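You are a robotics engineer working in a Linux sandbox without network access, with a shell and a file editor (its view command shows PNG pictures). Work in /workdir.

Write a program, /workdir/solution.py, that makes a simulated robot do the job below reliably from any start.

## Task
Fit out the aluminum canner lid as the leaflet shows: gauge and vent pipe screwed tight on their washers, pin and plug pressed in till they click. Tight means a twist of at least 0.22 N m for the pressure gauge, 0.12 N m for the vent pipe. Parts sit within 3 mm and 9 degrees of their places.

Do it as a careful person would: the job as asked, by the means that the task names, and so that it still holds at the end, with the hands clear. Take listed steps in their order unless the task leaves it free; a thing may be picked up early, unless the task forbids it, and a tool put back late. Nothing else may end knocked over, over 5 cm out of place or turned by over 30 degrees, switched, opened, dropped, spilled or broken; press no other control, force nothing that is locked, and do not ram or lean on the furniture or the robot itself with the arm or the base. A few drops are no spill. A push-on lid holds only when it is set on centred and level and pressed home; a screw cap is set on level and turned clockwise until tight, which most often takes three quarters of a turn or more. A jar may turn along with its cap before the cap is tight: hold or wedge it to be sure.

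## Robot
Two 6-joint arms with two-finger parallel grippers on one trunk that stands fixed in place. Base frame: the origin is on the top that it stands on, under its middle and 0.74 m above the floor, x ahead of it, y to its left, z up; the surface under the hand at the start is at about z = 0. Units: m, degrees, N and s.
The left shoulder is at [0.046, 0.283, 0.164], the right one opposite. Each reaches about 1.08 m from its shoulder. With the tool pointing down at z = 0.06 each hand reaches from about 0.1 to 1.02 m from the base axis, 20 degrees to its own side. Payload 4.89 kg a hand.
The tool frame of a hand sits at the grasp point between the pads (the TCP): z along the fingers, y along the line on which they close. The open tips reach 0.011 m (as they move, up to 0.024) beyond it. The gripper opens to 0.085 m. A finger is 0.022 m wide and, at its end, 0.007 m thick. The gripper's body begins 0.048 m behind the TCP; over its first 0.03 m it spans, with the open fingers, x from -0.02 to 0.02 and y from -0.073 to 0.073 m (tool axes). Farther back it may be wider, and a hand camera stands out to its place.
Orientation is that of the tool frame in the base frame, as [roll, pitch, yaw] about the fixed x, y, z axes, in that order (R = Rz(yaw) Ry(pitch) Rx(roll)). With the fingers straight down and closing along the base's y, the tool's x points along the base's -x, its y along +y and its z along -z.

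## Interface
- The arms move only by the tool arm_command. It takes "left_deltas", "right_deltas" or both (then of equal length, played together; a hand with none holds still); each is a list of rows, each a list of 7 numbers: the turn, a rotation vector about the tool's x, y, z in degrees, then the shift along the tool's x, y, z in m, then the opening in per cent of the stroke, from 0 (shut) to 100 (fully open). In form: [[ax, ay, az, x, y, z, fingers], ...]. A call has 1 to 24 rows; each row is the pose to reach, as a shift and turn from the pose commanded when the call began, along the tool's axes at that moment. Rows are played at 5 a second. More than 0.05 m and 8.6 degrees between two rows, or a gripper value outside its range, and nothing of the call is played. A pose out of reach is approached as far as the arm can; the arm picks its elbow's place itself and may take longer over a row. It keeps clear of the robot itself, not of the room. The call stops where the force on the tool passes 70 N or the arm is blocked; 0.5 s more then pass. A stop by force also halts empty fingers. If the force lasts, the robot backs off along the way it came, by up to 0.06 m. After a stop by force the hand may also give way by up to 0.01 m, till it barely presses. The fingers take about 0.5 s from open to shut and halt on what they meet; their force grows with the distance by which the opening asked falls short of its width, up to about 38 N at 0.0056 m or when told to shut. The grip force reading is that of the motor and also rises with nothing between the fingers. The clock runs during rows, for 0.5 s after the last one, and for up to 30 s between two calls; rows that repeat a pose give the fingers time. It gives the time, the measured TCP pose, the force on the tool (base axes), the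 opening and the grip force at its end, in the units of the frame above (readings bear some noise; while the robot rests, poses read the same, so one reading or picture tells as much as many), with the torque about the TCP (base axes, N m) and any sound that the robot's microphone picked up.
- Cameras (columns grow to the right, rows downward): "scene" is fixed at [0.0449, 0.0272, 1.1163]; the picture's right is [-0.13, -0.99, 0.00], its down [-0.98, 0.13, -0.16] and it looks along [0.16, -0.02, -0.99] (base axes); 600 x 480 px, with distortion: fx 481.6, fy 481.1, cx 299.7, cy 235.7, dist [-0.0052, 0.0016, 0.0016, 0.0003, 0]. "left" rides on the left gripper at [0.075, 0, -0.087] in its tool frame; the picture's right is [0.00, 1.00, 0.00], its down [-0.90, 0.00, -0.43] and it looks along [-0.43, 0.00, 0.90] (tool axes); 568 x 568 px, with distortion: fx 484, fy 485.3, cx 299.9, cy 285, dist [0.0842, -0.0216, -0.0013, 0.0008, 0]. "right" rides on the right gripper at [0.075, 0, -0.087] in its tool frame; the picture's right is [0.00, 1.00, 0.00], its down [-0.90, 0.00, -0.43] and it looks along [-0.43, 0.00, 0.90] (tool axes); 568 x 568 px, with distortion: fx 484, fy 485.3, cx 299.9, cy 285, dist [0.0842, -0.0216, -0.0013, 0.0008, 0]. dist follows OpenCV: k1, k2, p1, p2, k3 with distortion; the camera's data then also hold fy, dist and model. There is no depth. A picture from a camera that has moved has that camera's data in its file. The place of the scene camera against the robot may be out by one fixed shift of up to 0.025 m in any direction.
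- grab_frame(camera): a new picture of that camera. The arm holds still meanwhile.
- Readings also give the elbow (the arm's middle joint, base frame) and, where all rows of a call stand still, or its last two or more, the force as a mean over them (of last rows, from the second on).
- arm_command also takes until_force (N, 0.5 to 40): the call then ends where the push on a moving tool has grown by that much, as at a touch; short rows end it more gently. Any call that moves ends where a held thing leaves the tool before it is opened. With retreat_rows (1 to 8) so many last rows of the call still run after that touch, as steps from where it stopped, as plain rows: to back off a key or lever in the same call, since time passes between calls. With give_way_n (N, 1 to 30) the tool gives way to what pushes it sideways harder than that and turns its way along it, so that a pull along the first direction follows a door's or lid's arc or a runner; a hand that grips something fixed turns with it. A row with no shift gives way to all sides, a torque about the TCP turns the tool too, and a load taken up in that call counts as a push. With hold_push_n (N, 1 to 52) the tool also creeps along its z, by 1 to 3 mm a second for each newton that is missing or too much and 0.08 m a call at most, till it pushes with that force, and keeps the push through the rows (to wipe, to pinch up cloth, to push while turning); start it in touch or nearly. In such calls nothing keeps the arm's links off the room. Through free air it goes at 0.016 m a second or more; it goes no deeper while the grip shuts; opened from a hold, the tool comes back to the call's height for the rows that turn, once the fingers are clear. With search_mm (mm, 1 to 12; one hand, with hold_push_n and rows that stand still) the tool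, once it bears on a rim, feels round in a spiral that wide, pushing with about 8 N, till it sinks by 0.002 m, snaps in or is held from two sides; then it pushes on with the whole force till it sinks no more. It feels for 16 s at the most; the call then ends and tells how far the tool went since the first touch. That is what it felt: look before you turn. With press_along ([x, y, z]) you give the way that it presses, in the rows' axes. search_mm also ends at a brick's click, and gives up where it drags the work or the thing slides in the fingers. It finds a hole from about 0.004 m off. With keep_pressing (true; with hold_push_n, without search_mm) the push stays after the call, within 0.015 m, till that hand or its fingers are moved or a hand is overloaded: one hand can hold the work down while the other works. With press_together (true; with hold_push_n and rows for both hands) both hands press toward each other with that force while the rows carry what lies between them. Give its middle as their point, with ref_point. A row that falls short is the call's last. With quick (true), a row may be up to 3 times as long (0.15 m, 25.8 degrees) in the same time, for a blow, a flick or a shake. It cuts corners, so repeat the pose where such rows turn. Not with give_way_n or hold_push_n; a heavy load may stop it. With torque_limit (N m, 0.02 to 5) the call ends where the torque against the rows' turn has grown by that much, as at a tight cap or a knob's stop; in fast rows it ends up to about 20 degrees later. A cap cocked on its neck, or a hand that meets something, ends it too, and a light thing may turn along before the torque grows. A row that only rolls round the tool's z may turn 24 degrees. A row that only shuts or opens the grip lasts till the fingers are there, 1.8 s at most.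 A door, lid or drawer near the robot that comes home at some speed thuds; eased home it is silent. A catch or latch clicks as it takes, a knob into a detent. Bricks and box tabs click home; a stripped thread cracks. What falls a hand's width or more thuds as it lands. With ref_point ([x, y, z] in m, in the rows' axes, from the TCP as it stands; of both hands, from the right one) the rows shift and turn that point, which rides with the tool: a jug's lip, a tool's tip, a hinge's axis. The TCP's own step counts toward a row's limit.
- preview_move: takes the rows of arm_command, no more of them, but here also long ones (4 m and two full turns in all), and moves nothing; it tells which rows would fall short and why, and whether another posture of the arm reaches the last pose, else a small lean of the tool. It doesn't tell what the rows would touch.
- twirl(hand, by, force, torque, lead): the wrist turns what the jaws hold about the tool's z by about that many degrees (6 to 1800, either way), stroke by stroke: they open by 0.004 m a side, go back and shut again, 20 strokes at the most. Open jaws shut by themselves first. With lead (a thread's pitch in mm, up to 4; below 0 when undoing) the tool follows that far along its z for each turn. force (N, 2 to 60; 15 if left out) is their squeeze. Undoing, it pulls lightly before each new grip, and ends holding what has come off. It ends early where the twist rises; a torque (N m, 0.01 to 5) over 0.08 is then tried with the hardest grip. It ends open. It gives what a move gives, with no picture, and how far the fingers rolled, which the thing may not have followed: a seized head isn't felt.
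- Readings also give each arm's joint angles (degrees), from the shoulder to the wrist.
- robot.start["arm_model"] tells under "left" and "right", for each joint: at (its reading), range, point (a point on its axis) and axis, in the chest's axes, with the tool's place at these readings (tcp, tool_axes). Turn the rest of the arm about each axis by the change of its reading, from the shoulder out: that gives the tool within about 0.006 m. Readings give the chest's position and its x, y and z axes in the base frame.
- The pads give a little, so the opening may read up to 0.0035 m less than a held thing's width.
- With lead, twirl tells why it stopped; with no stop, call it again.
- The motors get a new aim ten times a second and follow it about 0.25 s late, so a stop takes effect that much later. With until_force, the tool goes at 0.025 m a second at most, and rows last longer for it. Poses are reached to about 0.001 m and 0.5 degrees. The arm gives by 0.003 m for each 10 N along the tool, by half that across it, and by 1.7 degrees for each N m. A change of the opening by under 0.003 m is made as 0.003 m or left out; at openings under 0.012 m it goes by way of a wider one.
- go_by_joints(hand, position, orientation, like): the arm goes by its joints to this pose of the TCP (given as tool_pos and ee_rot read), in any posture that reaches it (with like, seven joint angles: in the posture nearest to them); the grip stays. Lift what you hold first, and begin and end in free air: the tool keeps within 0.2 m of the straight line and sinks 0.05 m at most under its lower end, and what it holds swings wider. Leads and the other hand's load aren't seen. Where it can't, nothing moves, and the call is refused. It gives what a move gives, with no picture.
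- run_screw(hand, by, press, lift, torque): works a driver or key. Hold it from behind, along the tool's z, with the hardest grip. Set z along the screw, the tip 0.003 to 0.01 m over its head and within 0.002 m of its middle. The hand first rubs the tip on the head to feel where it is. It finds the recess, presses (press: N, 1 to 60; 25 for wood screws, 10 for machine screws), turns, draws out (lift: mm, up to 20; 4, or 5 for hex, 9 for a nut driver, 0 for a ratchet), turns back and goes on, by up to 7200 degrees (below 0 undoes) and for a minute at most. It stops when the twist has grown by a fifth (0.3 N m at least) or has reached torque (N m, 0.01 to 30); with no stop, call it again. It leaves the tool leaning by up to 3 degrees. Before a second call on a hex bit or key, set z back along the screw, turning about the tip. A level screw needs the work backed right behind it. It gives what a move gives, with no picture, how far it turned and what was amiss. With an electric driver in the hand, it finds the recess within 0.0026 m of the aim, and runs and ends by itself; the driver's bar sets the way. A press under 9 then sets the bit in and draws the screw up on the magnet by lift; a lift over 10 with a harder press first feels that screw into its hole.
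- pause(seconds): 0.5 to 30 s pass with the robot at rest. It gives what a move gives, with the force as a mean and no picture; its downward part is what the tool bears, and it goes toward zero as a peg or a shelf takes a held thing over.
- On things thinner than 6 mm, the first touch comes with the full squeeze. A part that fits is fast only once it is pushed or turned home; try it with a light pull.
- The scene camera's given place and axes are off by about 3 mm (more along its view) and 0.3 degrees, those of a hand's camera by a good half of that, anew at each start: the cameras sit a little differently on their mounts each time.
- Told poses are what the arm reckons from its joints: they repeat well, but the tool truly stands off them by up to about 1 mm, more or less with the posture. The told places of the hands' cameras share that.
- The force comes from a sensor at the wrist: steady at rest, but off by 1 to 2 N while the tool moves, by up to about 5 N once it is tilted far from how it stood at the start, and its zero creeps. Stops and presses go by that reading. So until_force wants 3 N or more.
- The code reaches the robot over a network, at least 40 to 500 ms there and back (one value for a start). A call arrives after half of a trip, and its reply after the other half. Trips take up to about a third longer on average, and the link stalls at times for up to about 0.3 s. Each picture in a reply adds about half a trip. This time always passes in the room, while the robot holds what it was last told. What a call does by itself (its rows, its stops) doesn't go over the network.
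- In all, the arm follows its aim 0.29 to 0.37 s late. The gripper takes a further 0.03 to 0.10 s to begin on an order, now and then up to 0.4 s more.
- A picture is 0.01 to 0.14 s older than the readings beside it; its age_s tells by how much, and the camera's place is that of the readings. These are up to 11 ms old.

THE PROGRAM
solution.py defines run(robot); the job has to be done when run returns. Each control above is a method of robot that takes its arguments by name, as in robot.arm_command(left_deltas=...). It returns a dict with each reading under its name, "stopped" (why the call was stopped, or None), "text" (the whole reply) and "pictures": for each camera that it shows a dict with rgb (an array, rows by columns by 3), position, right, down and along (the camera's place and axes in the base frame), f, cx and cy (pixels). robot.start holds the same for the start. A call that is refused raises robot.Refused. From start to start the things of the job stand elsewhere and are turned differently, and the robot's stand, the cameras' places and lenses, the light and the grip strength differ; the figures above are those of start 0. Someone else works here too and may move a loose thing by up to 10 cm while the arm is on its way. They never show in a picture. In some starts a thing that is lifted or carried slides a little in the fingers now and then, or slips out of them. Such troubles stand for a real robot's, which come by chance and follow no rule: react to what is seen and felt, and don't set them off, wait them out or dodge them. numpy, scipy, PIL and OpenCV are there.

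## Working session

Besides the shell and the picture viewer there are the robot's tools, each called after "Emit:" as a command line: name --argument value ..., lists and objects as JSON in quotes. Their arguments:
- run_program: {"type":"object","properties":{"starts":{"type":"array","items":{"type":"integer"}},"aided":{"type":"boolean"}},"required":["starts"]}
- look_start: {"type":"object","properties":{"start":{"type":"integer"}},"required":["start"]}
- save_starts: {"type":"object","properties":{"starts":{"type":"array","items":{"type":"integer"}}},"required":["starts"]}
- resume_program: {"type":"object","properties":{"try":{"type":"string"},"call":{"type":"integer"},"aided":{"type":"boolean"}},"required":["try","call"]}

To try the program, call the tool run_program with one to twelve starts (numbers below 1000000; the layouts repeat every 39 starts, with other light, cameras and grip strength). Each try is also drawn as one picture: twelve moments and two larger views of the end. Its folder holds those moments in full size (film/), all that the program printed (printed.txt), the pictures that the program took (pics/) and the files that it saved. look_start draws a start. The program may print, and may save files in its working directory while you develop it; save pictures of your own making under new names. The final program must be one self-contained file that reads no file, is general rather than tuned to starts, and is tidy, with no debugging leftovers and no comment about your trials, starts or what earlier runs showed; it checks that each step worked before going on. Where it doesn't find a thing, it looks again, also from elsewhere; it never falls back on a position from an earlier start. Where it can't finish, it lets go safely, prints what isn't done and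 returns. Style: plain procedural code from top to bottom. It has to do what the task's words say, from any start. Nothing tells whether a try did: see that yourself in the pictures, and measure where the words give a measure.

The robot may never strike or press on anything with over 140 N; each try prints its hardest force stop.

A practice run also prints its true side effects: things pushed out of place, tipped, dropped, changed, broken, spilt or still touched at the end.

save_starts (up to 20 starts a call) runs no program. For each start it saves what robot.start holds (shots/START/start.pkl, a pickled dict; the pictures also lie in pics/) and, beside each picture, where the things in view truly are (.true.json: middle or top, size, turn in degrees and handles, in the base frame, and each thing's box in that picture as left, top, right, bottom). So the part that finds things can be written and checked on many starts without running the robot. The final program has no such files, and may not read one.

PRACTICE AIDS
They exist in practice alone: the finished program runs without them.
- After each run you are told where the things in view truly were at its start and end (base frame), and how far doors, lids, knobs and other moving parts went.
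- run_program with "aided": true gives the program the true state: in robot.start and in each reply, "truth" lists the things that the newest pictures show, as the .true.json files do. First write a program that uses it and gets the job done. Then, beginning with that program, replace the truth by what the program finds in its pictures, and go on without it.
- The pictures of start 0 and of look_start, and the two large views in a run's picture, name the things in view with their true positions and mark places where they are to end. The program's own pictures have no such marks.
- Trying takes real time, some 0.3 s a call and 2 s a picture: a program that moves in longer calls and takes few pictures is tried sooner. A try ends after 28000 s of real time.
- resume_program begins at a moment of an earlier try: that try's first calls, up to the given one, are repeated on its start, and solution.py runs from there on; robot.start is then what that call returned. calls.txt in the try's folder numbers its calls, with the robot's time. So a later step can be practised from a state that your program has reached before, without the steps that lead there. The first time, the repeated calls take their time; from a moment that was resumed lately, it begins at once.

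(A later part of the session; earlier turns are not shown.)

```bash
cd /workdir; cat src/j_hands.py src/m_run.py | grep -v '#D'
```

```text
# ---------------------------------------------------------------- planning grasps

# Where the pads meet a part: the ends of that line and the width there in mm, and the turns about its axis that will do.
ANY_SPIN, ALONG_BAR = range(0, 360, 15), (70, 90, 110, 250, 270, 290)
GRIPS = {"pin": ((0, 0, 0), (0, 0, 11), 17, ANY_SPIN), "plug": ((0, 0, 0), (0, 0, 8), 22, ANY_SPIN),
         "vent": ((0, 0, 18), (0, 0, 35), 6.5, ANY_SPIN), "gauge": ((0, -10, 43), (0, 10, 43), 54, (0, 180)),
         "regulator": ((0, 0, 10), (0, 0, 27), 19.5, ANY_SPIN), "ring": ((0, 0, 1), (0, 0, 9), 40, ANY_SPIN),
         "red washer": ((0, 0, 0), (0, 0, 3), 26, ANY_SPIN), "blue washer": ((0, 0, 0), (0, 0, 3), 20, ANY_SPIN)}
SCREWING_GRIPS = {"vent": ((0, 0, 0), (0, 0, 11), 17.3, range(30, 360, 60)),
                  "gauge": ((0, 0, 46), (0, 0, 66), 23, (90, 270))}
HEXAGON = (0, 0, 0), (0, 0, 11), 19, ANY_SPIN
# The lowest level on a part, in mm, that the fingers may come to, since it is wider below.
LOWEST = {"vent": 13, "regulator": 6}
PAD_HALF_WIDTH = 0.011
HOVER = 0.06
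YAWS = range(0, 360, 15)


def backed(pose, distance):
    """A tool pose drawn back along the fingers."""
    return shifted(pose, -distance * pose[1][:, 2])


def rolled(pose, angle):
    """A tool pose turned about the fingers, clockwise as seen from behind."""
    return pose[0], pose[1] @ turn("z", angle)


def floor_under(pose, height):
    """A level in the base frame, as an upward direction and a height in a part's own axes."""
    return pose[1][2], height - pose[0][2]


def walls_beside(name, pose, room):
    """The sides of what stands close to a part, with some room before them, in the same form as floors."""
    point, walls = middle(name, pose), []
    for solid in known_solids([name]):
        gap, *probes = distance_to(solid, point + np.vstack([np.zeros(3), MM * np.eye(3)]))
        away = (np.array(probes) - gap) / MM
        if 0 < gap < 0.02 and away[2] < 0.9:
            walls.append((away @ pose[1], away @ (point - pose[0]) - gap + room))
    return walls


def hold_on(grip_line, axes, floors):
    """How good the best grip with these tool axes is, and its tool pose on the part; the tips stay above the floors."""
    first, last, width = (np.array(value) * MM for value in grip_line[:3])
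    line = (np.linspace(first, last, 7) - (first + last) / 2) @ axes
    across, depth = (grid.ravel() for grid in np.meshgrid(np.arange(-10, 10.1, 0.5) * MM, np.arange(-4, 16, 0.25) * MM))
    cover = np.minimum(PAD_HALF_WIDTH - np.abs(line[:, :1] - across), depth - line[:, 2:])
    worth = np.clip(cover / (0.1 * width + 0.002) + 0.3, 0, 1.3).mean(axis=0) - np.abs(across) - 0.5 * depth
    tips = (first + last) / 2 + np.outer(across, axes[:, 0]) + np.outer(depth, axes[:, 2])
    for up, lowest in floors:
        worth[tips @ up - PAD_HALF_WIDTH * abs(axes[:, 0] @ up) - (width / 2 + 0.007) * abs(axes[:, 1] @ up) < lowest] = -1
    best = worth.argmax()
    return worth[best], (tips[best] - tip_reach(width) * axes[:, 2], axes)


def ease_of(hand, tools, opening, spot, without=()):
    """For tool poses over a spot: how freely the hand gets there and away, or -inf where it does not."""
    solids = [(shifted(pose, -0.006 * UP), half) if distance_to((pose, half), spot - MM * UP) < 0 else (pose, half)
              for pose, half in known_solids(without)]
    positions, axes = map(np.array, zip(*tools))
    joints = inverse(hand, positions, axes)
    gaps = clearance(hand, joints, opening, solids)
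    for back, up in ((0.012, 0), (0.03, 0), (HOVER, 0), (0, 0.02), (0, HOVER)):
        free = gaps > MM
        if free.any():
            way = inverse(hand, positions[free] - back * axes[free, :, 2] + up * UP, axes[free])
            gaps[free] = np.minimum(gaps[free], clearance(hand, way, opening, solids))
    strain = np.sum(((joints[:, [2, 4, 5]] - [100, 90, 0]) / [110, 120, 400]) ** 2, axis=1)
    return np.where(gaps > MM, 150 * np.minimum(gaps, 0.008) - strain, -np.inf)


def grip_styles(kind, goal):
    """Grip lines, each with the tool's axes on the part, the floors for the finger tips and a handicap.

    Without a goal, it is the grip for screwing. A part that is only laid elsewhere may also be taken end to end.
    """
    if not goal:
        return [(SCREWING_GRIPS[kind], tool_axes(90), [(UP, 1.5 * MM)], 0)]
    floors = [(UP, LOWEST[kind] * MM)] if kind in LOWEST else []
    styles = [(GRIPS[kind], turn("y", skew) @ tool_axes(90, pitch), floors, abs(skew) / 40)
              for pitch in range(-170, 181, 10) for skew in (range(-60, 61, 15) if kind == "gauge" else [0])]
    if kind in ("pin", "plug", "vent") and abs(goal[1][2, 2]) < 0.1:
        ends = middle_of(kind) / MM, middle_of(kind) / MM, np.ptp(points_of(kind)[:, 2]) / MM, ANY_SPIN
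        styles += [(ends, turn("z", spin) @ turn("x", 90), [], 1) for spin in ANY_SPIN]
        styles += [(HEXAGON, tool_axes(90, pitch), [], 0.5) for pitch in range(-170, 181, 10) if kind == "vent"]
    return [style for style in styles if (goal[1] @ style[1])[2, 2] < -0.15]


def missed_before(tool, opening):
    """Whether fingers that stood much like this have failed to get hold."""
    return any(norm(tool[0] - other[0]) < 0.008 and abs(opening - width) < MM
               and np.abs(np.sum(tool[1] * other[1], axis=0)).min() > 0.93 for other, width in cell["missed"])


def grasps(name, pose, goal, walls=()):
    """The ways to take a part so that it can be set down like the goal pose, the best first."""
    kind, spot, holds = kind_of(name), support(middle(name, pose)), []
    gap = -0.01 * MM if "washer" in kind else 1.5 * MM
    ground = support(middle(name, goal))[2] if goal else None
    # On the table a part is let go a little early, so there the tips may reach farther down it.
    ground = [floor_under(goal, ground + gap if ground else -MM)] if goal else []
    for grip_line, canonical, floors, handicap in grip_styles(kind, goal):
        for spin in ALONG_BAR if "washer" in kind and HANDLE_TOP < spot[2] < LID_TOP else grip_line[3]:
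            about = np.zeros(3), turn("z", spin)
            turned = compose(pose, about)
            axes = turned[1] @ canonical
            if abs(axes[2, 1]) < (0.2 if kind == "gauge" else 0.135) and axes[2, 2] < -0.15:
                bounds = [floor_under(turned, spot[2] + gap)] + [(away @ about[1], level) for away, level in walls]
                worth, hold = hold_on(grip_line, canonical, floors + ground + bounds)
                if worth > 0.3:
                    leans = np.array([angle_between(way[:, 2], -UP) for way in (axes, (goal or pose)[1] @ canonical)])
                    holds.append({"worth": 1.5 * worth - np.sum(leans / 50 + (leans / 150) ** 2) - handicap,
                                  "width": grip_line[2] * MM, "hold": compose(about, hold),
                                  "later": hold if goal else compose(about, hold)})
    found = []
    cell["things"][name], known = pose, cell["things"].get(name)
    for hand, room, width in itertools.product(HANDS, (0.006, 0.003), {hold["width"] for hold in holds}):
        opening, alike = max(width + 2 * room, 0.013), [hold for hold in holds if hold["width"] == width]
        tools = [compose(pose, hold["hold"]) for hold in alike]
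        eases = ease_of(hand, tools, opening, spot) + 20 * room - cell["glare"][hand] / 2
        found += [{**hold, "worth": hold["worth"] + ease, "hand": hand, "opening": opening}
                  for hold, tool, ease in zip(alike, tools, eases) if ease > -np.inf and not missed_before(tool, opening)]
    cell["things"][name] = known
    return sorted(found, key=lambda grasp: -grasp["worth"])


def best_setting(name, hand, hold, width, goals):
    """Of the goal poses for a part, the one that a hand with this hold reaches most freely, and how freely."""
    tools = [shifted(compose(goal, hold), 0.004 * UP) for goal in goals]
    ease = ease_of(hand, tools, width + 0.01, support(goals[0][0]), [name])
    return ease.max(), goals[ease.argmax()]


def plan_transfer(name, pose, goals, screwing=False):
    """A grasp and a goal that go together, or None."""
    best, settings, like = (-np.inf, None), {}, None if screwing else goals[0]
    for grasp in grasps(name, pose, like) or [grasp for room in (0.002, 0.006) if walls_beside(name, pose, room)
                                              for grasp in grasps(name, pose, like, walls_beside(name, pose, room))]:
        key = grasp["hand"], grasp["later"][1].tobytes()
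        if key not in settings and (len(settings) < 12 or best[1] is None and len(settings) < 40):
            settings[key] = best_setting(name, grasp["hand"], grasp["later"], grasp["width"], goals)
            worth, goal = grasp["worth"] + settings[key][0], settings[key][1]
            best = max(best, (worth, ({**grasp, "worth": worth}, goal)), key=lambda entry: entry[0])
    return best[1]


def free_spots(name, count=3):
    """Open places on the table, well within reach."""
    grid = np.array([(x, y, 0.0) for x in np.arange(0.25, 0.62, 0.025) for y in np.arange(-0.5, 0.51, 0.025)])
    solids = known_solids([name]) + robot_solids()
    room = np.min([distance_to(solid, grid + 0.012 * UP) for solid in solids], axis=0)
    aside = np.linalg.norm(grid - middle(name), axis=1)
    worth, spots = np.minimum(room, 0.11) - 0.04 * aside - 0.15 * np.abs(grid[:, 0] - 0.42), []
    for _ in range(count):
        spots.append(grid[worth.argmax()])
        worth[np.linalg.norm(grid - spots[-1], axis=1) < 0.12] = -1
    return spots


def socket_goals(name):
    """Poses in which a threaded part stands in a free hole of a block; the gauge keeps out of the shoulders' sweep."""
    holes = [place(cell["things"][block], point) for block, point, size in cell["holes"] if 0.0104 < size < 0.0125]
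    others = [solid for other in PARTS if other != name and other in cell["things"]
              for solid in solids_of(kind_of(other), cell["things"][other])]
    holes = [hole for hole in holes if all(distance_to(solid, hole + 0.005 * UP) > 0.015 for solid in others)]
    if name == "gauge":
        holes = [hole for hole in holes if all(norm((hole - base)[:2]) > 0.225 for base in cell["base"].values())]
    if not holes:
        raise Setback(f"there is no hole to stand the {name} in")
    return [(hole, turn("z", yaw)) for hole in holes for yaw in YAWS]


def plan_staging(name, goals):
    """A grasp and a pose on the open table from which, if may be, the part can be brought to one of the goals; or None."""
    kind, pose, best = kind_of(name), cell["things"][name], (-np.inf, None)
    tilts = [sign * tilt for tilt in RESTS[kind] for sign in (1, -1)
             if 45 < tilt < 135 or sign > 0 and kind not in SCREWING_GRIPS]
    for spot, tilt, yaw in itertools.product(free_spots(name), tilts, range(0, 360, 45)):
        staged = resting(kind, spot, yaw, tilt)
        plan = plan_transfer(name, pose, [staged])
        if plan:
            sequel = plan_transfer(name, staged, goals)
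            best = max(best, (sequel[0]["worth"] if sequel else plan[0]["worth"] - 20, plan), key=lambda entry: entry[0])
        if best[0] > 0.4:
            break
    return best[1]


# ---------------------------------------------------------------- the job

MOST_SETBACKS = 8
# A picture that the sums make no sense of is a setback like any other.
TROUBLES = Setback, ArithmeticError, LookupError, ValueError


def begin(robot):
    cell.update({"robot": robot, "now": robot.start, "lid": None, "things": {}, "fitted": {}, "holes": [],
                 "false": [], "missed": [], "held": None, "holder": None, "clicked": False, "ready": False})
    for key, value in {"opening": STROKE, "mount": (CAMERA_PLACE, CAMERA_AXES), "blocked": [], "tint": 0, "glare": 0}.items():
        cell[key] = {hand: copy.copy(value) for hand in HANDS}
    cell["aim"] = {hand: pose_of(hand) for hand in HANDS}
    read_arms(robot.start)


def get_ready():
    """Raises the hands, looks round, measures both hand cameras against the lid and notes where everything is."""
    for hand in HANDS if cell["lid"] is None else ():
        position, axes = pose_of(hand)
        glide(hand, (np.r_[position[0] - 0.03, position[1], max(position[2] + 0.03, 0.36)], axes), 0.04)
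    views = survey_views(SURVEYS[0])
    for hand in HANDS:
        own = [view for view in views if view["hand"] == hand] or views
        cell["tint"][hand], cell["glare"][hand] = table_tint(own), glare_in(own)
    note_furniture(views)
    if cell["lid"] is None or "leaflet" not in cell["things"]:
        views += survey_views(SURVEYS[1])
        note_furniture(views)
    if cell["lid"] is None:
        raise Setback("the lid is not to be seen")
    for hand in HANDS[::-1]:
        calibrate(hand)
    take_stock(views)
    cell["ready"] = True


def free_hands():
    """After a setback, a part that is still held is put aside."""
    if still_held():
        put_aside()
    cell["held"], cell["clicked"] = None, False


def check_lid():
    """A last look at the fitted lid; a regulator that is gone is to be fitted again, with its rings."""
    if not in_place("regulator"):
        for name in PARTS[-3:]:
            del cell["fitted"][name]
        raise Setback("the regulator is not on the vent pipe")


def to_do():
    return [name for name in PARTS if name not in cell["fitted"]]


def run(robot):
    begin(robot)
    setbacks = dict.fromkeys(PARTS, 0)
    while to_do() and setbacks[to_do()[0]] < MOST_SETBACKS:
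        name = to_do()[0]
        try:
            free_hands()
            if not cell["ready"]:
                get_ready()
            # A loose part that got away close over its seat may have dropped right into it.
            if not (setbacks[name] and name in ("blue washer", "red washer", "regulator") and in_place(name)):
                fit(name)
            cell["fitted"][name] = seat_of(name)
            set_lid(cell["lid"])
            if not to_do():
                check_lid()
        except TROUBLES as trouble:
            print(f"Setback with the {name}: {trouble}.")
            setbacks[name] += MOST_SETBACKS if isinstance(trouble, Impasse) else 1
    for step in (free_hands, *(functools.partial(park, hand) for hand in HANDS)):
        try:
            step()
        except TROUBLES as trouble:
            print(f"Setback in clearing the hands: {trouble}.")
    print(f"Not done: {', '.join(to_do())}." if to_do() else "The lid is fitted out.")
```

```bash
cd /workdir; cat src/k_take.py | grep -v '#D'
```

```text
# ---------------------------------------------------------------- taking and putting down

SQUEEZE = 0.009
# Where a part is tried that has not gone in: mm in the plane of the pads and across it.
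TRIAL_OFFSETS = [(2, 0), (-2, 0), (0, 1.5), (0, -1.5), (4, 0), (-4, 0), (0, 3), (0, -3), (6, 0), (-6, 0),
                 (2, 3), (-2, -3), (2, -3), (-2, 3)]


def still_held():
    return cell["held"] is not None and width_of(cell["holder"]) > cell["opening"][cell["holder"]] + 0.003


def check_grip():
    if cell["held"] and abs(width_of(cell["holder"]) - cell["grip width"]) > 0.002:
        raise Setback(f"the {cell['held']} has " + ("slipped in the fingers" if still_held() else "dropped"))


def approach(hand, goal, step=0.002):
    """Moves toward a tool pose till the tool bears on something; how far it then is from that pose.

    A touch that is felt in motion counts only if a small further push meets resistance, too.
    """
    free, way = force_on(hand), goal[0] - cell["aim"][hand][0]
    way = way / norm(way)
    for _ in range(8):
        if not glide(hand, goal, step, until_force=3.5)["stopped"]:
            break
        touch = pose_of(hand)[0], goal[1]
        play(hand, [shifted(touch, 1.5 * MM * way)] * 2)
        push = force_on(hand) - free
        if push @ way < -2 and (pose_of(hand)[0] - touch[0]) @ way < 1.2 * MM:
            play(hand, [touch] * 2)
            return float((goal[0] - touch[0]) @ way)
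    return float((goal[0] - pose_of(hand)[0]) @ way)


def pick(name, grasp):
    """Takes a part, after a last look at it from just above."""
    hand, hold, width = grasp["hand"], grasp["hold"], grasp["width"]
    kind, pose = kind_of(name), cell["things"][name]
    tool, cell["opening"][hand] = compose(pose, hold), grasp["opening"]
    travel(hand, backed(tool, HOVER))
    score, seen = refine([snap(hand)], kind, pose, level_motions(kind, pose), cues_at(middle(name)))
    if score < 0.25 or norm(middle(name, seen) - middle(name)) > 0.005:
        cell["missed"].append((tool, grasp["opening"]))
        raise Setback(f"the {name} is no longer where it was")
    settle(hand, backed(tool, 0.03))
    if "washer" in kind:
        glide(hand, backed(tool, 0.004))
        on_rim = any(distance_to(rim, pose[0]) < 0.004 for rim in lid_solids()[2:])
        there = approach(hand, backed(tool, 0.0025 if on_rim else -0.004), 0.001) < 0.007
    else:
        there = approach(hand, tool, 0.005) < 0.002
    if "out of reach" in cell["now"]["text"]:
        cell["blocked"][hand].append(joints_of(hand))
    reached = grip(hand, width - SQUEEZE) if there else 0
    for _ in range(3 if kind == "vent" and width > 0.01 else 0):
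        if reached > width + 0.6 * MM:
            grip(hand, grasp["opening"])
            tool = rolled(tool, 20)
            glide(hand, tool)
            reached = grip(hand, width - SQUEEZE)
    if not width - 0.004 < reached < width + 0.003:
        cell["missed"].append((compose(pose, hold), grasp["opening"]))
        grip(hand, grasp["opening"])
        settle(hand, backed(tool, HOVER), 0.01)
        raise Setback(f"the fingers missed the {name}")
    cell.update({"held": name, "holder": hand, "in hand": invert(grasp["later"]), "grip width": reached})
    cell["taken as"] = compose(tool, cell["in hand"])[1]
    for _ in range(3):
        if not glide(hand, shifted(tool, HOVER * UP), 0.01)["stopped"]:
            break
    check_grip()


def let_go(hand):
    """Opens the fingers and draws the hand back."""
    if cell["held"]:
        cell["things"][cell["held"]] = compose(pose_of(hand), cell["in hand"])
    grip(hand, max(width_of(hand), cell["grip width"] + 0.011))
    cell["held"] = None
    learn_aim(hand)
    settle(hand, backed(cell["aim"][hand], HOVER), 0.01)


def push_down(hand, free, most):
    """Pushes straight down, harder with each step, till a click is heard or the push has grown to most."""
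    for _ in range(25):
        if cell["clicked"] or force_on(hand)[2] - free > most:
            break
        play(hand, [shifted(cell["aim"][hand], -1.5 * MM * UP)] * 2)


def level_axes(tool):
    """Two level directions: in the plane of a tool's pads, and across it."""
    yaw = heading(tool[1][:, 1])
    return direction(yaw - 90), direction(yaw)


def next_trial(shortfalls, enough):
    """Where to try next: at the deepest landing if that will do, beside it if it stands out, or else farther out."""
    deepest = min(shortfalls, key=shortfalls.get)
    if shortfalls[deepest] < enough:
        return deepest
    funnel = shortfalls[deepest] < max(shortfalls.values()) - 1.5 * MM
    beside = [(deepest[0] + a, deepest[1] + b) for a, b in TRIAL_OFFSETS[:4] if funnel]
    return next((offset for offset in beside + TRIAL_OFFSETS if offset not in shortfalls), deepest)


def insert(tool, depth, slack, push=0):
    """Lowers the held part into or over what takes it, till it is within slack of a tool pose that lies this deep.

    Where it lands on the rim, it is tried a little aside, mostly in the plane of the pads, where it may have slid.
    A rim that is met too soon tells how far it has slid down. Returns the upward force that the tool read in free air.
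    """
    hand, (along, across) = cell["holder"], level_axes(tool)
    travel(hand, shifted(tool, (depth + 0.025) * UP))
    (a, b), shortfalls, slid = (0, 0), {}, 0.0
    for _ in TRIAL_OFFSETS:
        trial = shifted(tool, (a * along + b * across) * MM)
        settle(hand, shifted(trial, (depth + slid + 0.009) * UP))
        check_grip()
        free = force_on(hand)[2]
        if approach(hand, shifted(trial, -0.005 * UP)) < MM and cell["held"] in SCREWING_GRIPS:
            raise Setback(f"the {cell['held']} meets nothing where it should")
        if push:
            push_down(hand, free, push)
        check_grip()
        shortfalls[a, b] = pose_of(hand)[0][2] - tool[0][2]
        if cell["clicked"] or shortfalls[a, b] < slack + slid:
            return free
        slid = 0.0 if push else max(slid, shortfalls[a, b] - depth - MM)
        a, b = next_trial(shortfalls, slack + slid)
        glide(hand, shifted(trial, (depth + slid + 0.011) * UP))
    raise Setback(f"the {cell['held']} does not go in")


def peek(tool, target, earlier=()):
    """A steep view from near a tool pose, aside of earlier ones, that shows the target past the fingers and their load."""
    hand, load = cell["holder"], solids_of(kind_of(cell["held"]), cell["in hand"])
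    ring, (along, across) = target + 0.011 * np.array([direction(angle) for angle in range(0, 360, 60)]), level_axes(tool)
    shifts = [up * UP + a * along + b * across for up in (0.03, 0.05, 0.08, 0.11)
              for a in (0, -0.02, 0.02, -0.04, 0.04, -0.07, 0.07) for b in (0, -0.04, 0.04, -0.07, 0.07)]
    trials, width = [], width_of(hand)
    for shift, tip in itertools.product(shifts, (0, -20, 20, -40, 40)):
        trial = {**cell["last view"], "hand": hand, "tool": (tool[0] + shift, tool[1] @ turn("y", tip)), "width": width}
        eye = camera_of(trial)[0]
        repeats = sum(norm(eye - camera_of(view)[0]) < 0.04 for view in earlier)
        trials.append((norm(shift) + abs(tip) / 600 + max(angle_between(eye - target, UP) - 38, 0) / 120 + repeats, trial))
    for _, trial in sorted(trials, key=lambda entry: entry[0]):
        blinds = [(compose(trial["tool"], pose), half) for pose, half in load]
        blinds += solids_of("gauge", cell["things"]["gauge"]) if "gauge" in cell["fitted"] else []
        if (np.abs(project(trial, ring) - 284).max() < 250 and shown_in(trial, ring).all()
                and in_line_of_sight(camera_of(trial)[0], ring, blinds).all()
                and clearance(hand, inverse(hand, *trial["tool"]), width, known_solids(), load_balls(hand))[0] > 0.008):
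            travel(hand, trial["tool"])
            check_grip()
            view = snap(hand)
            return view
    raise Setback("there is no way to see where the part goes")


def hole_near(view, point, reach):
    """The middle of the hole that a view shows within reach of a point, or None."""
    spots = [spot for spot, size in dark_spots(view, point, reach + 0.017) if size > 0.007 and norm(spot - point) < reach]
    return spots[0] if spots else None


def note_roll(view):
    """Corrects the pose of a gauge that is held by its rim by how far it has rolled, which its brass stem shows."""
    facing = {**view, "tool": (np.zeros(3), tool_axes(0, 40))}
    pose = compose(facing["tool"], cell["in hand"])
    lever = np.radians(middle("gauge", pose) - place(pose, DIAL_CENTRE)) / MM
    motions = np.array([np.r_[np.cross(axis, lever), axis] for axis in (pose[1][:, 1], facing["tool"][1][:, 1])])
    score, seen = refine([facing], "gauge", pose, motions, {"steel": None}, 2e-4, 150)
    roll = turn("y", Rotation.from_matrix(pose[1].T @ seen[1]).as_rotvec(degrees=True)[1])
    if score > 0.6:
        cell["in hand"] = compose(cell["in hand"], (DIAL_CENTRE - roll @ DIAL_CENTRE, roll))


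def stand_in_block(goal):
    """Stands the held part in a block's hole."""
    name, hand, hold = cell["held"], cell["holder"], invert(cell["in hand"])
    hole = hole_near(peek(compose(goal, hold), goal[0]), goal[0], 0.012)
    if hole is None:
        cell["holes"] = []
        raise Setback("the block's hole is not where it was")
    block = min((other for other, _, _ in cell["holes"]), key=lambda other: norm(middle(other) - hole))
    cell["things"][block] = shifted(cell["things"][block], hole - goal[0])
    if name == "gauge":
        travel(hand, compose((hole + 0.035 * UP, goal[1]), hold))
        note_roll(snap(hand))
    insert(compose((hole, goal[1]), invert(cell["in hand"])), 0.011, 0.0065)
    let_go(hand)
    cell["things"][name] = hole, goal[1]


def lay_down(goal):
    """Lets the held part go just above the table."""
    name, hand = cell["held"], cell["holder"]
    tool = compose(goal, invert(cell["in hand"]))
    travel(hand, shifted(tool, 0.04 * UP))
    check_grip()
    approach(hand, shifted(tool, 0.003 * UP), 0.004)
    let_go(hand)
    cell["things"][name] = goal


def put_aside():
    """Puts the held part on an open spot, the same way up as it was taken."""
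    name, hand, hold = cell["held"], cell["holder"], invert(cell["in hand"])
    cell["grip width"], settings = width_of(hand), []
    for spot in free_spots(name):
        position = spot - (points_of(kind_of(name)) @ cell["taken as"][2]).min() * UP
        goals = [(position, turn("z", yaw) @ cell["taken as"]) for yaw in YAWS]
        settings.append(best_setting(name, hand, hold, width_of(hand), goals))
    lay_down(max(settings, key=lambda entry: entry[0])[1])


def drag_out(name):
    """Sets the shut finger tips on a part that cannot be gripped where it lies, and draws it toward the open."""
    centre, spot = middle(name), support(middle(name))
    top = np.r_[centre[:2], place(cell["things"][name], points_of(kind_of(name)))[:, 2].max()]
    walls = [solid for solid in known_solids([name]) + robot_solids() if distance_to(solid, spot - MM * UP) > 0]
    ways = np.array([0.035 * direction(yaw) for yaw in YAWS])
    way = ways[np.min([distance_to(wall, centre + ways) for wall in walls], axis=0).argmax()]
    tools = [backed((top, tool_axes(yaw, lean)), tip_reach(0) + 0.002) for yaw in YAWS for lean in (0, -20, 20, 40)]
    eases = np.array([sum(ease_of(hand, [shifted(tool, shift) for tool in tools], 0, spot, [name]) for shift in (0, way))
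                      for hand in HANDS]) - [angle_between(tool[1][:, 2], -UP) / 10 for tool in tools]
    if eases.max() == -np.inf:
        raise Setback(f"the {name} cannot be reached")
    hand, tool = HANDS[eases.max(axis=1).argmax()], tools[eases.max(axis=0).argmax()]
    cell["opening"][hand] = 0
    travel(hand, shifted(tool, 0.03 * UP))
    free = force_on(hand)[2]
    if approach(hand, shifted(tool, centre - top - 0.003 * UP)) > MM:
        push_down(hand, free, 4)
        glide(hand, shifted(cell["aim"][hand], way), 0.004)
        cell["things"][name] = shifted(cell["things"][name], way / 2)
    settle(hand, shifted(cell["aim"][hand], HOVER * UP), 0.01)


def fetch(name):
    """Ends with a part held so that it can be seated; on the way it may be turned and put down again."""
    threaded = name in SCREWING_GRIPS
    for _ in range(6):
        if threaded and not cell["holes"]:
            look_round()
        locate(name)
        pose = cell["things"][name]
        if threaded and pose[1][2, 2] > 0.98:
            pose = cell["things"][name] = face_forward(pose) if name == "gauge" else pose
            plan = plan_transfer(name, pose, seat_goals(name), screwing=True)
            if plan:
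                return pick(name, plan[0])
        goals = socket_goals(name) if threaded else seat_goals(name)
        direct = plan_transfer(name, pose, goals)
        grasp, goal = direct or plan_staging(name, goals) or (None, None)
        if grasp is None:
            drag_out(name)
            continue
        pick(name, grasp)
        if not direct:
            lay_down(goal)
        elif threaded:
            stand_in_block(goal)
        else:
            return
    raise Setback(f"the {name} cannot be got into the right grip")
```

```bash
cd /workdir; cat src/g_fit.py | grep -v '#D'; cat x6.py x6a.py; cat x0.py; cat devkit.py
```

```text
# ---------------------------------------------------------------- shapes

def lathe(material, *outline):
    """A convex round piece from (height, radius) pairs in mm: material, points and the surface normals there."""
    outline = np.array([(outline[0][0], 0), *outline, (outline[-1][0], 0)]) * MM
    spokes = np.array([direction(angle) for angle in range(0, 360, 15)])
    points, normals = [], []
    for a, b in zip(outline, outline[1:]):
        rise, spread = (b - a) / norm(b - a)
        points += [a[0] * UP + a[1] * spokes, b[0] * UP + b[1] * spokes]
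        normals += [rise * spokes - spread * UP] * 2
    return material, np.vstack(points), np.vstack(normals)


def cuboid(material, xs, ys, zs):
    return material, np.array(list(itertools.product(xs, ys, zs))) * MM, None


def moved(piece, pose):
    return piece[0], place(pose, piece[1]), None if piece[2] is None else piece[2] @ pose[1].T


def annulus(material, inner, outer, height):
    return [lathe(material, (0, outer), (height, outer)), lathe("gap", (0, inner)), lathe("gap", (height, inner))]


# Each part stands along its z, with z = 0 at the face that it is seated on.
DIAL_CENTRE = 0.043 * UP
DIAL = moved(lathe("steel", (-11.5, 26), (-10, 27), (10, 27), (11.5, 26)), (DIAL_CENTRE, turn("x", 90)))
THREAD = lathe("gold", (-11, 4), (-10, 4.8), (0, 4.8))
SHEET = (np.array([0.0, 0.0, 0.133]), turn("y", -54))
SHAPES = {
    "pin": [lathe("steel", (-13, 3), (-10, 4), (0, 4)), lathe("gold", (0, 8.5), (11, 8.5), (12, 7.5))],
    "plug": [lathe("black", (-9, 4.5), (-5.5, 6), (0, 6)), lathe("black", (0, 11), (8, 11), (11, 6))],
    "vent": [THREAD, lathe("gold", (0, 9.3), (11, 9.3)), lathe("steel", (11, 3.25), (36, 3.25), (38, 2.5))],
    "gauge": [THREAD, lathe("gold", (0, 11.7), (11, 11.7)), lathe("gold", (11, 6), (17, 6)), DIAL],
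    "regulator": [lathe("steel", (0, 19), (4, 19)), lathe("steel", (4, 9.75), (27, 9.75), (31, 8.25)),
                  lathe("black", (31, 8.25), (45, 8.25), (47, 6))],
    "ring": annulus("steel", 10.5, 20, 10),
    "red washer": annulus("red", 5.75, 13, 3),
    "blue washer": annulus("blue", 5.75, 10, 3),
    "block": [cuboid("wood", (-85, 85), (-30, 30), (0, 18))],
    "bar": [cuboid("wood", (-5, 5), (-26, 26), (0, 8))],
    "leaflet": [moved(cuboid("neutral", (-164, -90), (-210, 210), (0,)), SHEET),
                moved(cuboid("paper", (-90, -40), (-240, 240), (0,)), SHEET)],
}
SHAPES.update({"seated " + kind: [piece for piece in pieces if piece[1][:, 2].min() > -MM]
               for kind, pieces in SHAPES.items()})
# The tilts at which a thing comes to rest, each with the headings worth trying.
ALL_ROUND, HALF_ROUND = range(0, 360, 20), range(0, 180, 15)
RESTS = {
    "pin": {90: ALL_ROUND, 180: [0]}, "plug": {0: [0], 180: [0], 90: ALL_ROUND, 54: ALL_ROUND},
    "vent": {90: ALL_ROUND, 0: [0]}, "gauge": {90: ALL_ROUND, 0: HALF_ROUND}, "regulator": {0: [0], 103: ALL_ROUND},
    "ring": {0: [0]}, "red washer": {0: [0]}, "blue washer": {0: [0]},
    "block": {0: HALF_ROUND}, "leaflet": {0: range(-30, 31, 6)},
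}


@functools.lru_cache(None)
def points_of(kind):
    return np.vstack([piece[1] for piece in SHAPES[kind]])


@functools.lru_cache(None)
def middle_of(kind):
    points = points_of(kind)
    return (points.min(axis=0) + points.max(axis=0)) / 2


@functools.lru_cache(None)
def span_of(kind):
    return np.linalg.norm(points_of(kind) - middle_of(kind), axis=1).max()


def resting(kind, spot, yaw, tilt):
    """The pose of a thing that rests on a spot, its middle straight above it. Upright on a block, it stands in a hole."""
    axes = turn("z", yaw) @ turn("x", tilt)
    position = spot - axes @ middle_of(kind)
    position[2] = spot[2] - (0 if tilt == 0 and spot[2] == BLOCK_TOP else (points_of(kind) @ axes[2]).min())
    return position, axes


# ---------------------------------------------------------------- fitting shapes to pictures

BURNT_OUT = 252


def ramp(values, no, yes):
    return np.clip((values - no) / (yes - no) * 2 - 1, -1, 1)


def fill_hull(image, pixels, value):
    if len(pixels) > 2:
        cv2.fillConvexPoly(image, cv2.convexHull(np.int32(np.clip(pixels, -1e4, 1e4) * 16)), value, shift=4)


def table_tint(views):
    """The logarithmic colour of the table, which fills most of these views."""
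    pixels = np.vstack([view["rgb"][20:330:4, 20:-20:4].reshape(-1, 3) for view in views])
    colours = np.log(pixels[pixels[:, 0] < BURNT_OUT] + 4)
    return np.median(colours - colours[:, 1:2], axis=0)


def glare_in(views):
    """The handicap for a camera whose pictures are largely burnt out."""
    return 10 * max(np.mean([view["rgb"][..., 0] > BURNT_OUT for view in views]) - 0.2, 0)


def hidden_in(view):
    """Marks the pixels that show the fingers or the picture's empty margin."""
    hidden = cv2.dilate(np.uint8(view["rgb"].max(axis=2) == 0), disc(5))
    tip, half = tip_reach(view["width"]) / MM, view["width"] / 2 / MM
    for side in (-1, 1):
        pad = cuboid(None, (-11.5, 11.5), (half, half + 8.5), (tip + 0.5, tip - 40))[1]
        link = np.vstack([cuboid(None, (-8, 8), (half + 5, half + 13), (tip - 5,))[1],
                          cuboid(None, (-20, 20), (half + 5, half + 50), (tip - 40, -48))[1]])
        for points in (pad, link):
            fill_hull(hidden, project(view, place(view["tool"], points * [1, side, 1])), 1)
    return hidden


def colour_maps(view):
    """For each material, how much every pixel looks like it: from -1 to 1, and 0 where the view is hidden."""
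    if "maps" not in view:
        rgb = cv2.GaussianBlur(view["rgb"], (0, 0), 0.8)
        colours, glare = np.log(rgb + 4) - cell["tint"][view["hand"]], 0.25 * (rgb > BURNT_OUT)
        red, blue = colours[..., 0] - colours[..., 1], colours[..., 2] - colours[..., 1]
        # What lies beyond the brightest value is guessed: red from blue, and the rest as a fixed step.
        red, light = np.clip(-2.5 * blue, red, red + glare[..., 0]), colours.mean(axis=2) + glare[..., 1]
        shown = np.float32(1 - hidden_in(view))
        table = (np.abs(red) < 0.08) & (np.abs(blue) < 0.12) & (shown > 0)
        light -= np.median(light[table]) if table.sum() > 500 else np.median(light) - 0.75
        neutral = np.minimum(ramp(red, -0.07, -0.19), ramp(blue, -0.15, 0.0))
        maps = {"neutral": neutral, "steel": np.minimum(neutral, ramp(light, -0.5, -0.1)),
                "black": np.minimum(neutral, ramp(light, 0.3, -0.1)), "gold": ramp(blue - glare[..., 1], -0.45, -0.8),
                "wood": np.minimum(ramp(blue, -0.1, -0.3), ramp(blue, -0.9, -0.7)),
                "red": np.minimum(ramp(red, 0.2, 0.6), ramp(blue, -0.6, -0.3)),
                "blue": ramp(blue - red, 0.55, 0.95)}
        view["maps"] = {material: np.float32(values * shown) for material, values in maps.items()}
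        view["light"], view["shown"] = np.float32(light), shown
    return view["maps"]


def edges_in(image, blur):
    """The slope of an image over one blur, and its direction as the cosine and sine of twice its angle."""
    smooth = cv2.GaussianBlur(np.float32(image), (0, 0), blur)
    slope, angle = cv2.cartToPolar(cv2.Sobel(smooth, -1, 1, 0), cv2.Sobel(smooth, -1, 0, 1))
    return slope[..., None] * blur / 8, np.dstack([np.cos(2 * angle), np.sin(2 * angle)])


def window(view, kind, centre, half, pitch, cues):
    """The overhead maps round a point for one kind of thing.

    A material is told by its colour, unless the cues say that it is told by its "edges" or not at all.
    """
    materials = {piece[0] for piece in SHAPES[kind]} & set(colour_maps(view))
    maps = {material: overhead(view, view["maps"][material], centre, half, pitch)
            for material in sorted(materials - set(cues))}
    edged = {material for material in materials if cues.get(material) == "edges"}
    if edged:
        light, shown = (overhead(view, view[key], centre, half, pitch) for key in ("light", "shown"))
        slope, bearing = edges_in(light, max(0.025 * span_of(kind) / pitch, 0.6))
        maps["edges"] = 1.15 * bearing * slope / (slope + 0.003) * shown[..., None]
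    return {"eye": camera_of(view)[0], "centre": centre, "pitch": pitch, "maps": maps, "edged": edged}


def stencils(sight, kind, pose, size):
    """For each map of a window: the stencil that a thing at this pose fits best, and the weight of that map.

    A material shows inside its outline and not in a margin round it. The colour of bare steel counts only where
    it mirrors the room; elsewhere it takes the colour of what is beneath.
    """
    names, eye, plane = [name for name in sight["maps"] if name != "edges"], sight["eye"], sight["centre"]
    labels, faces, *outlines = np.zeros((len(names) + 2, size, size), np.uint8)
    eye_height = place(invert(pose), eye)[2]
    for material, points, normals in sorted(SHAPES[kind], key=lambda piece: -abs(piece[1][:, 2].mean() - eye_height)):
        rays = place(pose, points) - eye
        on_plane = eye + rays * (plane[2] - eye[2]) / np.minimum(rays[:, 2:], -MM)
        pixels = (on_plane - plane)[:, :2] / sight["pitch"] + size // 2
        fill_hull(labels, pixels, 0 if material == "gap" else 255)
        fill_hull(faces, pixels, int(material in sight["edged"]))
        if material in names:
            fill_hull(outlines[names.index(material)], pixels, 1)
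        if material in {"steel"} | sight["edged"]:
            normals = normals @ pose[1].T
            facing = -np.sum(rays * normals, axis=1)
            for end in (np.s_[:48], np.s_[-48:]):
                fill_hull(faces, pixels[end][facing[end] > 0], 3)
            pixels = pixels[(facing > 0) & (rays[:, 2] + 2 * facing * normals[:, 2] > 0.25 * rays[:, 2])]
        if material in names:
            fill_hull(labels, pixels, names.index(material) + 1)
    reach = np.ones((2 * max(2, int(0.1 * span_of(kind) / sight["pitch"])) + 1,) * 2, np.uint8)
    found = []
    for i, name in enumerate(names):
        inside, margin = np.float32(labels == i + 1), np.float32(cv2.dilate(outlines[i], reach) & (labels == 0))
        stencil = (inside / (inside.sum() + 1) - margin / (margin.sum() + 1)) / 2
        found.append((sight["maps"][name], stencil, inside.sum() ** 0.3 + 1e-6))
    if "edges" in sight["maps"]:
        slope, bearing = edges_in(faces, 0.5)
        found.append((sight["maps"]["edges"], bearing * slope / (slope.sum() + 1), np.count_nonzero(faces) ** 0.3 + 1e-6))
    return found


def likeness(sights, kind, pose):
    """How well windows agree with a thing at a pose: 1 at best, about 0 for none."""
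    total = 0.0
    for sight in sights:
        parts = stencils(sight, kind, pose, len(next(iter(sight["maps"].values()))))
        total += np.average([np.vdot(values, stencil) for values, stencil, _ in parts], weights=[part[2] for part in parts])
    return float(total / len(sights))


def refine(views, kind, pose, motions, cues, stiffness=0.0, fineness=70, widely=False):
    """The best likeness near a pose, or widely round it, and the pose that has it.

    Each motion is a row of a shift in mm and a turn about the thing's middle in degrees, in the base frame.
    """
    middle, span = place(pose, middle_of(kind)), span_of(kind)
    sights = [window(view, kind, middle, 2 * span, span / fineness, cues) for view in views]

    def stepped(x):
        motion = x @ motions
        swing = Rotation.from_rotvec(motion[3:], degrees=True).as_matrix()
        return middle + motion[:3] * MM + swing @ (pose[0] - middle), swing @ pose[1]

    def cost(x):
        return np.sum(stiffness * x ** 2) - likeness(sights, kind, stepped(x))

    x = np.zeros(len(motions))
    if widely:
        bounds = [(-450 * span, 450 * span)] * len(x)
        x = differential_evolution(cost, bounds, strategy="randtobest1bin", maxiter=45, popsize=10,
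                                   seed=0, polish=False, x0=x).x
    for reach in (span / 0.012, span / 0.04):
        simplex = x + np.vstack([0 * x, np.eye(len(x))]) * reach
        x = minimize(cost, x, method="Nelder-Mead", options={"initial_simplex": simplex, "xatol": reach / 12, "fatol": 1}).x
    return likeness(sights, kind, stepped(x)), stepped(x)


def level_motions(kind, pose):
    """The ways in which a resting thing can lie differently: along x, along y and, unless it stands round, in heading."""
    motions = np.eye(6)[[0, 1, 5]] * [1, 1, 1, 1, 1, 0.06 / span_of(kind)]
    return motions[:2] if abs(pose[1][2, 2]) > 0.99 and len(RESTS[kind].get(0, [0])) == 1 else motions


def scan(view, kind, spot, reach, cues):
    """For each resting tilt, the pose within reach of a spot that a coarse search likes best, with its likeness."""
    span = span_of(kind)
    pitch, found = span / 14, []
    for tilt, yaws in RESTS[kind].items():
        centre = place(resting(kind, spot, 0, tilt), middle_of(kind))
        sight, best = window(view, kind, centre, 2 * span + reach, pitch, cues), (0.0, None)
        if max(values.max() for values in sight["maps"].values()) < 0.3:
            continue
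        for yaw in yaws:
            pose = resting(kind, spot, yaw, tilt)
            parts = stencils(sight, kind, pose, 57)
            scores = [cv2.matchTemplate(values, stencil, cv2.TM_CCORR) for values, stencil, _ in parts]
            scores = np.average(scores, axis=0, weights=[part[2] for part in parts])
            _, score, _, peak = cv2.minMaxLoc(scores)
            if score > best[0]:
                best = score, shifted(pose, np.r_[(np.array(peak) - len(scores) // 2) * pitch, 0])
        found += [best] if best[1] else []
    return found

def boot(robot):
    robot=dev_start(robot); begin(robot)
    hand=min(HANDS,key=lambda h:pose_of(h)[0][2]); w=width_of(hand)
    cell.update({"held":"gauge","holder":hand,"grip width":w}); cell["opening"][hand]=w-SQUEEZE
    return robot,hand
def st(hand,tag):
    n=cell['now']; T={t['name']:t for t in n.get('truth') or []}; g=T.get('pressure gauge'); l=cell['robot'].truth.get('aluminum lid')
    print(tag,'p',np.array(n[hand+'_tool_pos'])*1e3,n[hand+'_ee_rot'],'F',np.array(n[hand+'_ft_force']),'T',n[hand+'_ft_torque'],'w',round(n[hand+'_grip_width']*1e3,1),'st' if n.get('stopped') else '',n.get('heard') or '',g and (np.array(g['centre'])*1e3).round().tolist(),g and wrap(g['yaw']-l['yaw']),g and g['tilt'],g and g['foot_top_z'])
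def strokes(hand):
    turned=0
    for _ in range(12):
        start, roll = cell["aim"][hand], -joints_of(hand)[5] * mirror(hand)[1]
        if roll > 60:
            grip(hand, 0.072)
            play(hand, [rolled(start, -angle) for angle in (*range(18, 181, 18), 180)])
            grip(hand, cell["grip width"] - SQUEEZE)
            start, roll = cell["aim"][hand], roll - 180
        angles = np.linspace(0, 150 - roll, int((150 - roll) / (7.6 if turned < 800 else 3.8)) + 2)[1:]
        reply = play(hand, [rolled(backed(start, -THREAD_PITCH * MM / 2), angle) for angle in angles], torque_limit=0.12)
        turned += -joints_of(hand)[5] * mirror(hand)[1] - roll
        st(hand,'stroke %d'%turned)
        if reply["stopped"]: return turned
def run(robot):
    robot,hand=boot(robot); st(hand,'start')
    print(strokes(hand))
    w=cell['grip width']; grip(hand,w+0.006); grip(hand,w-0.004)
    for i in range(15):
        t=[play(hand, [rolled(cell["aim"][hand], 2)] * 2)[hand + "_ft_torque"][2]]; t+=[play(hand, [cell["aim"][hand]])[hand + "_ft_torque"][2] for _ in range(3)]
        st(hand,'%d %s g%s yaw %s'%(2*i+2,t,cell['now'][hand+'_gripper_force'],cell['now'][hand+'_ee_rot'][2]))
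def TR(n): return cell['robot'].truth[n]
_DBG=open('dbg.txt','w')
def _f(x):
    if isinstance(x,np.ndarray): return '['+' '.join(f'{v:.1f}' for v in x.ravel())+']'
    return str(x)
def print(*a):
    _DBG.write(' '.join(_f(x) for x in a)+'\n'); _DBG.flush()
def rep(h,tag=''):
    n=cell['now']; print(tag,'|#%d'%cell['robot'].n,'p',np.array(n[h+'_tool_pos'])*1e3,'F',np.array(n[h+'_ft_force']),'Tz',n[h+'_ft_torque'][2],'w',round(n[h+'_grip_width']*1e3,1),(n['stopped'] or '').split(':')[-1][:45],{k:v for k,v in n.items() if k not in('stopped','text','time','truth','pictures','chest position','chest axes') and not k.startswith(('left_','right_','stopped')) and 'joints allow' not in k and k!='stops so far'} or '')
def tr(*names):
    for t in cell['robot'].last_truth:
        if t['name'] in names: print('     TRUE',t['name'],np.array(t['centre'])*1e3,'yaw',t['yaw'],'tilt',t['tilt'],np.array(t['foot_top_z'])*1e3)
def site(n,z): return place(cell['lid'],[LID_HOLES[n][0]*MM,LID_HOLES[n][1]*MM,z])
def dbg(view,kind,pose,size=240):
    c=place(pose,middle_of(kind)); half=max(0.03,1.6*span_of(kind)); pitch=half/(size//2)
    im=overhead(view,view['rgb'],c,half,pitch)[...,::-1].clip(0,255).astype(np.uint8).copy()
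    for (m,a,b),col in zip(stencils(window(view,kind,c,half,pitch,{}),kind,pose,len(im)),[(0,255,0),(255,0,255)]):
        a=np.uint8(a>0) if a.ndim==2 else np.uint8(np.abs(a).sum(2)>np.abs(a).max()/4)
        im[(a>0)&(cv2.erode(a,np.ones((3,3)))==0)&((np.indices(a.shape).sum(0)//3)%2==0)]=col
    cv2.imwrite(f"d{cell['robot'].n:03d}_{kind.split()[0]}.png",im)
import time as _time
DEV_MOST=5
def dev_start(robot):
    global _T0
    _T0=_time.time(); np.set_printoptions(precision=1); return _Rec(robot)
def dev_state():
    if 'STATE' in globals():
        import base64; cell.update(_pk.loads(base64.b64decode(STATE))); cell['n0']=N0; snap('left')
def dev_step(name):
    h=cell.get('holder') or 'right'; play(h,[cell['aim'][h]])
    n=cell['robot'].n+cell.get('n0',0)
    _pk.dump({k:v for k,v in cell.items() if k not in('robot','now','last view')},open(f"state_{n}.pkl",'wb'))
    print('=====',name,'#',n,'t',round(cell['now']['time']),'wall',round(_time.time()-_T0),'cpu',round(_time.process_time()))
NM={'pin':'lock pin','plug':'safety plug','vent':'vent pipe','gauge':'pressure gauge','regulator':'weight regulator','ring 1':'weight ring','ring 2':'weight ring','red washer':'red washer','blue washer':'blue washer'}

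def near_truth(n,p):
    c=[t for t in cell['robot'].last_truth if t['name']==NM[n]]
    return min(c,key=lambda t:norm(np.array(t['centre'])-p)) if c else None
def terr(n,pose,tag=''):
    t=near_truth(n,middle(n,pose))
    if t: print('    ',tag,'true-belief',(np.array(t['centre'])-middle(n,pose))*1e3,'tilt',t['tilt'],round(angle_between(pose[1][:,2],UP)),'yaw',t['yaw'],round(heading(pose[1][:,0])))
def trh(tag=''):
    n=cell['held']; tool=pose_of(cell['holder']); pose=compose(tool,cell['in hand'])
    t=near_truth(n,middle(n,pose))
    if t: print('     inhand',tag,'(tool)',(np.array(t['centre'])-middle(n,pose))@tool[1]*1e3,'tilt',t['tilt'],round(angle_between(pose[1][:,2],UP)),'z',np.array(t['foot_top_z'])*1e3)

import pickle as _pk, time as _tm
class _Rec:
    def __init__(s,r): s._r=r; s.start=r.start; s.Refused=r.Refused; s._f=open('log.pkl','wb'); _pk.dump(('start',{},r.start),s._f); s.n=0; s.truth={}; s._t(r.start)
    def _t(s,r):
        s.last_truth=r.get('truth') or []
        for t in s.last_truth: s.truth[t['name']]=t
    def __getattr__(s,n):
        f=getattr(s._r,n)
        def g(**k):
            r=f(**k); _pk.dump((n,k,r),s._f); s._f.flush(); s._t(r); s.n+=1
            return r
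        return g
np.set_printoptions(precision=4,suppress=True,linewidth=170)
```

```bash
cd /workdir; ls runs/047_start428 runs/047_start428/film | head -40; cat runs/047_start428/printed.txt | cut -c1-200 | head -30; sed -n '125,200p' runs/047_start428/calls.txt | cut -c1-150
```

```text
runs/047_start428:
calls.txt
film
film.png
pics
printed.txt
solution.py

runs/047_start428/film:
00_0s.png
01_89s.png
02_222s.png
03_353s.png
04_681s.png
05_1059s.png
06_1458s.png
07_2034s.png
08_2791s.png
09_3261s.png
10_3820s.png
11_4449s.png
Setback with the blue washer: the blue washer has dropped.
Setback with the blue washer: the blue washer is not to be found.
Setback with the blue washer: the blue washer is not to be found.
Setback with the blue washer: the blue washer is not to be found.
Setback with the blue washer: the blue washer is not to be found.
Setback with the blue washer: the blue washer is not to be found.
Setback with the blue washer: the blue washer is not to be found.
Setback with the blue washer: the blue washer is not to be found.
Not done: blue washer, red washer, vent, gauge, regulator, ring 1, ring 2.
125 329.5 s arm_command
126 332.4 s arm_command
127 332.7 s grab_frame
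128 335.0 s arm_command
129 336.2 s arm_command
130 338.9 s arm_command
131 340.1 s arm_command
132 341.4 s arm_command
133 342.6 s arm_command
134 343.9 s arm_command
135 345.2 s arm_command
136 346.4 s arm_command
137 347.7 s arm_command
138 348.9 s arm_command
139 350.2 s arm_command
140 351.5 s arm_command
141 352.7 s arm_command
142 354.0 s arm_command
143 355.3 s arm_command
144 356.6 s arm_command
145 357.8 s arm_command
146 359.0 s arm_command
147 360.3 s arm_command
148 361.6 s arm_command
149 362.8 s arm_command
150 364.1 s arm_command
151 365.4 s arm_command
152 366.6 s arm_command
153 367.9 s arm_command
154 368.9 s arm_command
155 370.8 s arm_command
156 373.1 s arm_command
157 376.5 s arm_command
158 378.5 s arm_command
159 379.7 s arm_command
160 381.0 s arm_command
161 382.2 s arm_command
162 383.5 s arm_command
163 384.8 s arm_command
164 386.0 s arm_command
165 387.3 s arm_command
166 388.6 s arm_command
167 390.4 s arm_command
168 393.4 s arm_command
169 393.7 s grab_frame
170 399.3 s arm_command
171 399.6 s grab_frame
172 406.4 s arm_command
173 407.9 s arm_command
174 408.1 s grab_frame
175 409.8 s arm_command
176 411.0 s arm_command
177 413.4 s arm_command
178 414.7 s arm_command
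179 415.9 s arm_command
180 417.4 s arm_command
181 419.6 s arm_command
182 421.2 s arm_command
183 424.4 s arm_command
184 424.7 s grab_frame
185 427.4 s arm_command
186 427.7 s grab_frame
187 433.1 s arm_command
188 433.4 s grab_frame
189 438.2 s arm_command
190 438.5 s grab_frame
191 441.3 s arm_command
192 441.6 s grab_frame
193 447.0 s arm_command
194 447.3 s grab_frame
195 452.7 s arm_command
196 453.0 s grab_frame
197 456.6 s arm_command
198 456.9 s grab_frame
199 461.2 s arm_command
200 461.5 s grab_frame
```

```bash
cd /workdir; ls runs/047_start428/pics | grep png | head -60 | tr '\n' ' '; cat mont.py; cat x1.py
```

```text
000_left.png 000_right.png 000_scene.png 009_left.png 012_left.png 015_left.png 017_left.png 026_right.png 029_right.png 031_right.png 034_right.png 038_right.png 041_right.png 043_right.png 046_right.png 048_right.png 051_right.png 053_right.png 056_right.png 063_left.png 066_left.png 068_left.png 071_left.png 073_left.png 075_left.png 078_left.png 080_left.png 083_left.png 091_right.png 099_left.png 1002_right.png 1004_right.png 1006_right.png 1008_right.png 1010_right.png 1012_right.png 1014_right.png 1016_right.png 1018_right.png 1021_right.png 1023_right.png 1025_right.png 1027_right.png 1029_right.png 1036_left.png 1038_left.png 1040_left.png 1042_left.png 1045_left.png 1047_left.png 1049_left.png 1051_left.png 1053_left.png 1055_left.png 1057_left.png 1059_left.png 1061_left.png 1064_left.png 1066_left.png 1068_left.png import sys,cv2,numpy as np
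# mont.py out cols scale rot files...
out,cols,sc,rot=sys.argv[1],int(sys.argv[2]),float(sys.argv[3]),int(sys.argv[4])
ims=[]
for f in sys.argv[5:]:
    a=cv2.imread(f)
    if rot: a=a[::-1,::-1].copy()
    a=cv2.resize(a,None,fx=sc,fy=sc,interpolation=cv2.INTER_CUBIC if sc>1 else cv2.INTER_AREA)
    cv2.putText(a,f.split('/')[-1][:-4],(3,14),0,0.5,(0,255,255),1)
    ims.append(a)
H=max(a.shape[0] for a in ims);W=max(a.shape[1] for a in ims)
rows=(len(ims)+cols-1)//cols
M=np.zeros((rows*H,cols*W,3),np.uint8)
for i,a in enumerate(ims): M[i//cols*H:i//cols*H+a.shape[0],i%cols*W:i%cols*W+a.shape[1]]=a
cv2.imwrite(out,M)
```

```bash
cd /workdir; P=runs/047_start428/pics; python3 mont.py /tmp/m.png 3 0.8 0 $P/169_*.png $P/171_*.png $P/174_*.png $P/184_*.png $P/186_*.png $P/188_*.png; ls x*.py; cat x1.py; cat x5.py | head -30
```

```text
x0.py
x1.py
x2.py
x3.py
x4.py
x5.py
x6.py
x6a.py
_cl=check_lid
_to_do=to_do
def to_do(): return [n for n in _to_do() if n in ONLY]
def check_lid(): pass
ONLY=['regulator','ring 1','ring 2']
check_lid=_cl[ WARN:0@0.006] global loadsave.cpp:275 findDecoder imread_('runs/047_start428/pics/169_*.png'): can't open/read file: check file path/integrity
Traceback (most recent call last):
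  File "/workdir/mont.py", line 8, in <module>
    a=cv2.resize(a,None,fx=sc,fy=sc,interpolation=cv2.INTER_CUBIC if sc>1 else cv2.INTER_AREA)
cv2.error: OpenCV(4.12.0) /io/opencv/modules/imgproc/src/resize.cpp:4208: error: (-215:Assertion failed) !ssize.empty() in function 'resize'
```

View /tmp/m.png

```text
The path /tmp/m.png does not exist. Please provide a valid path.
```

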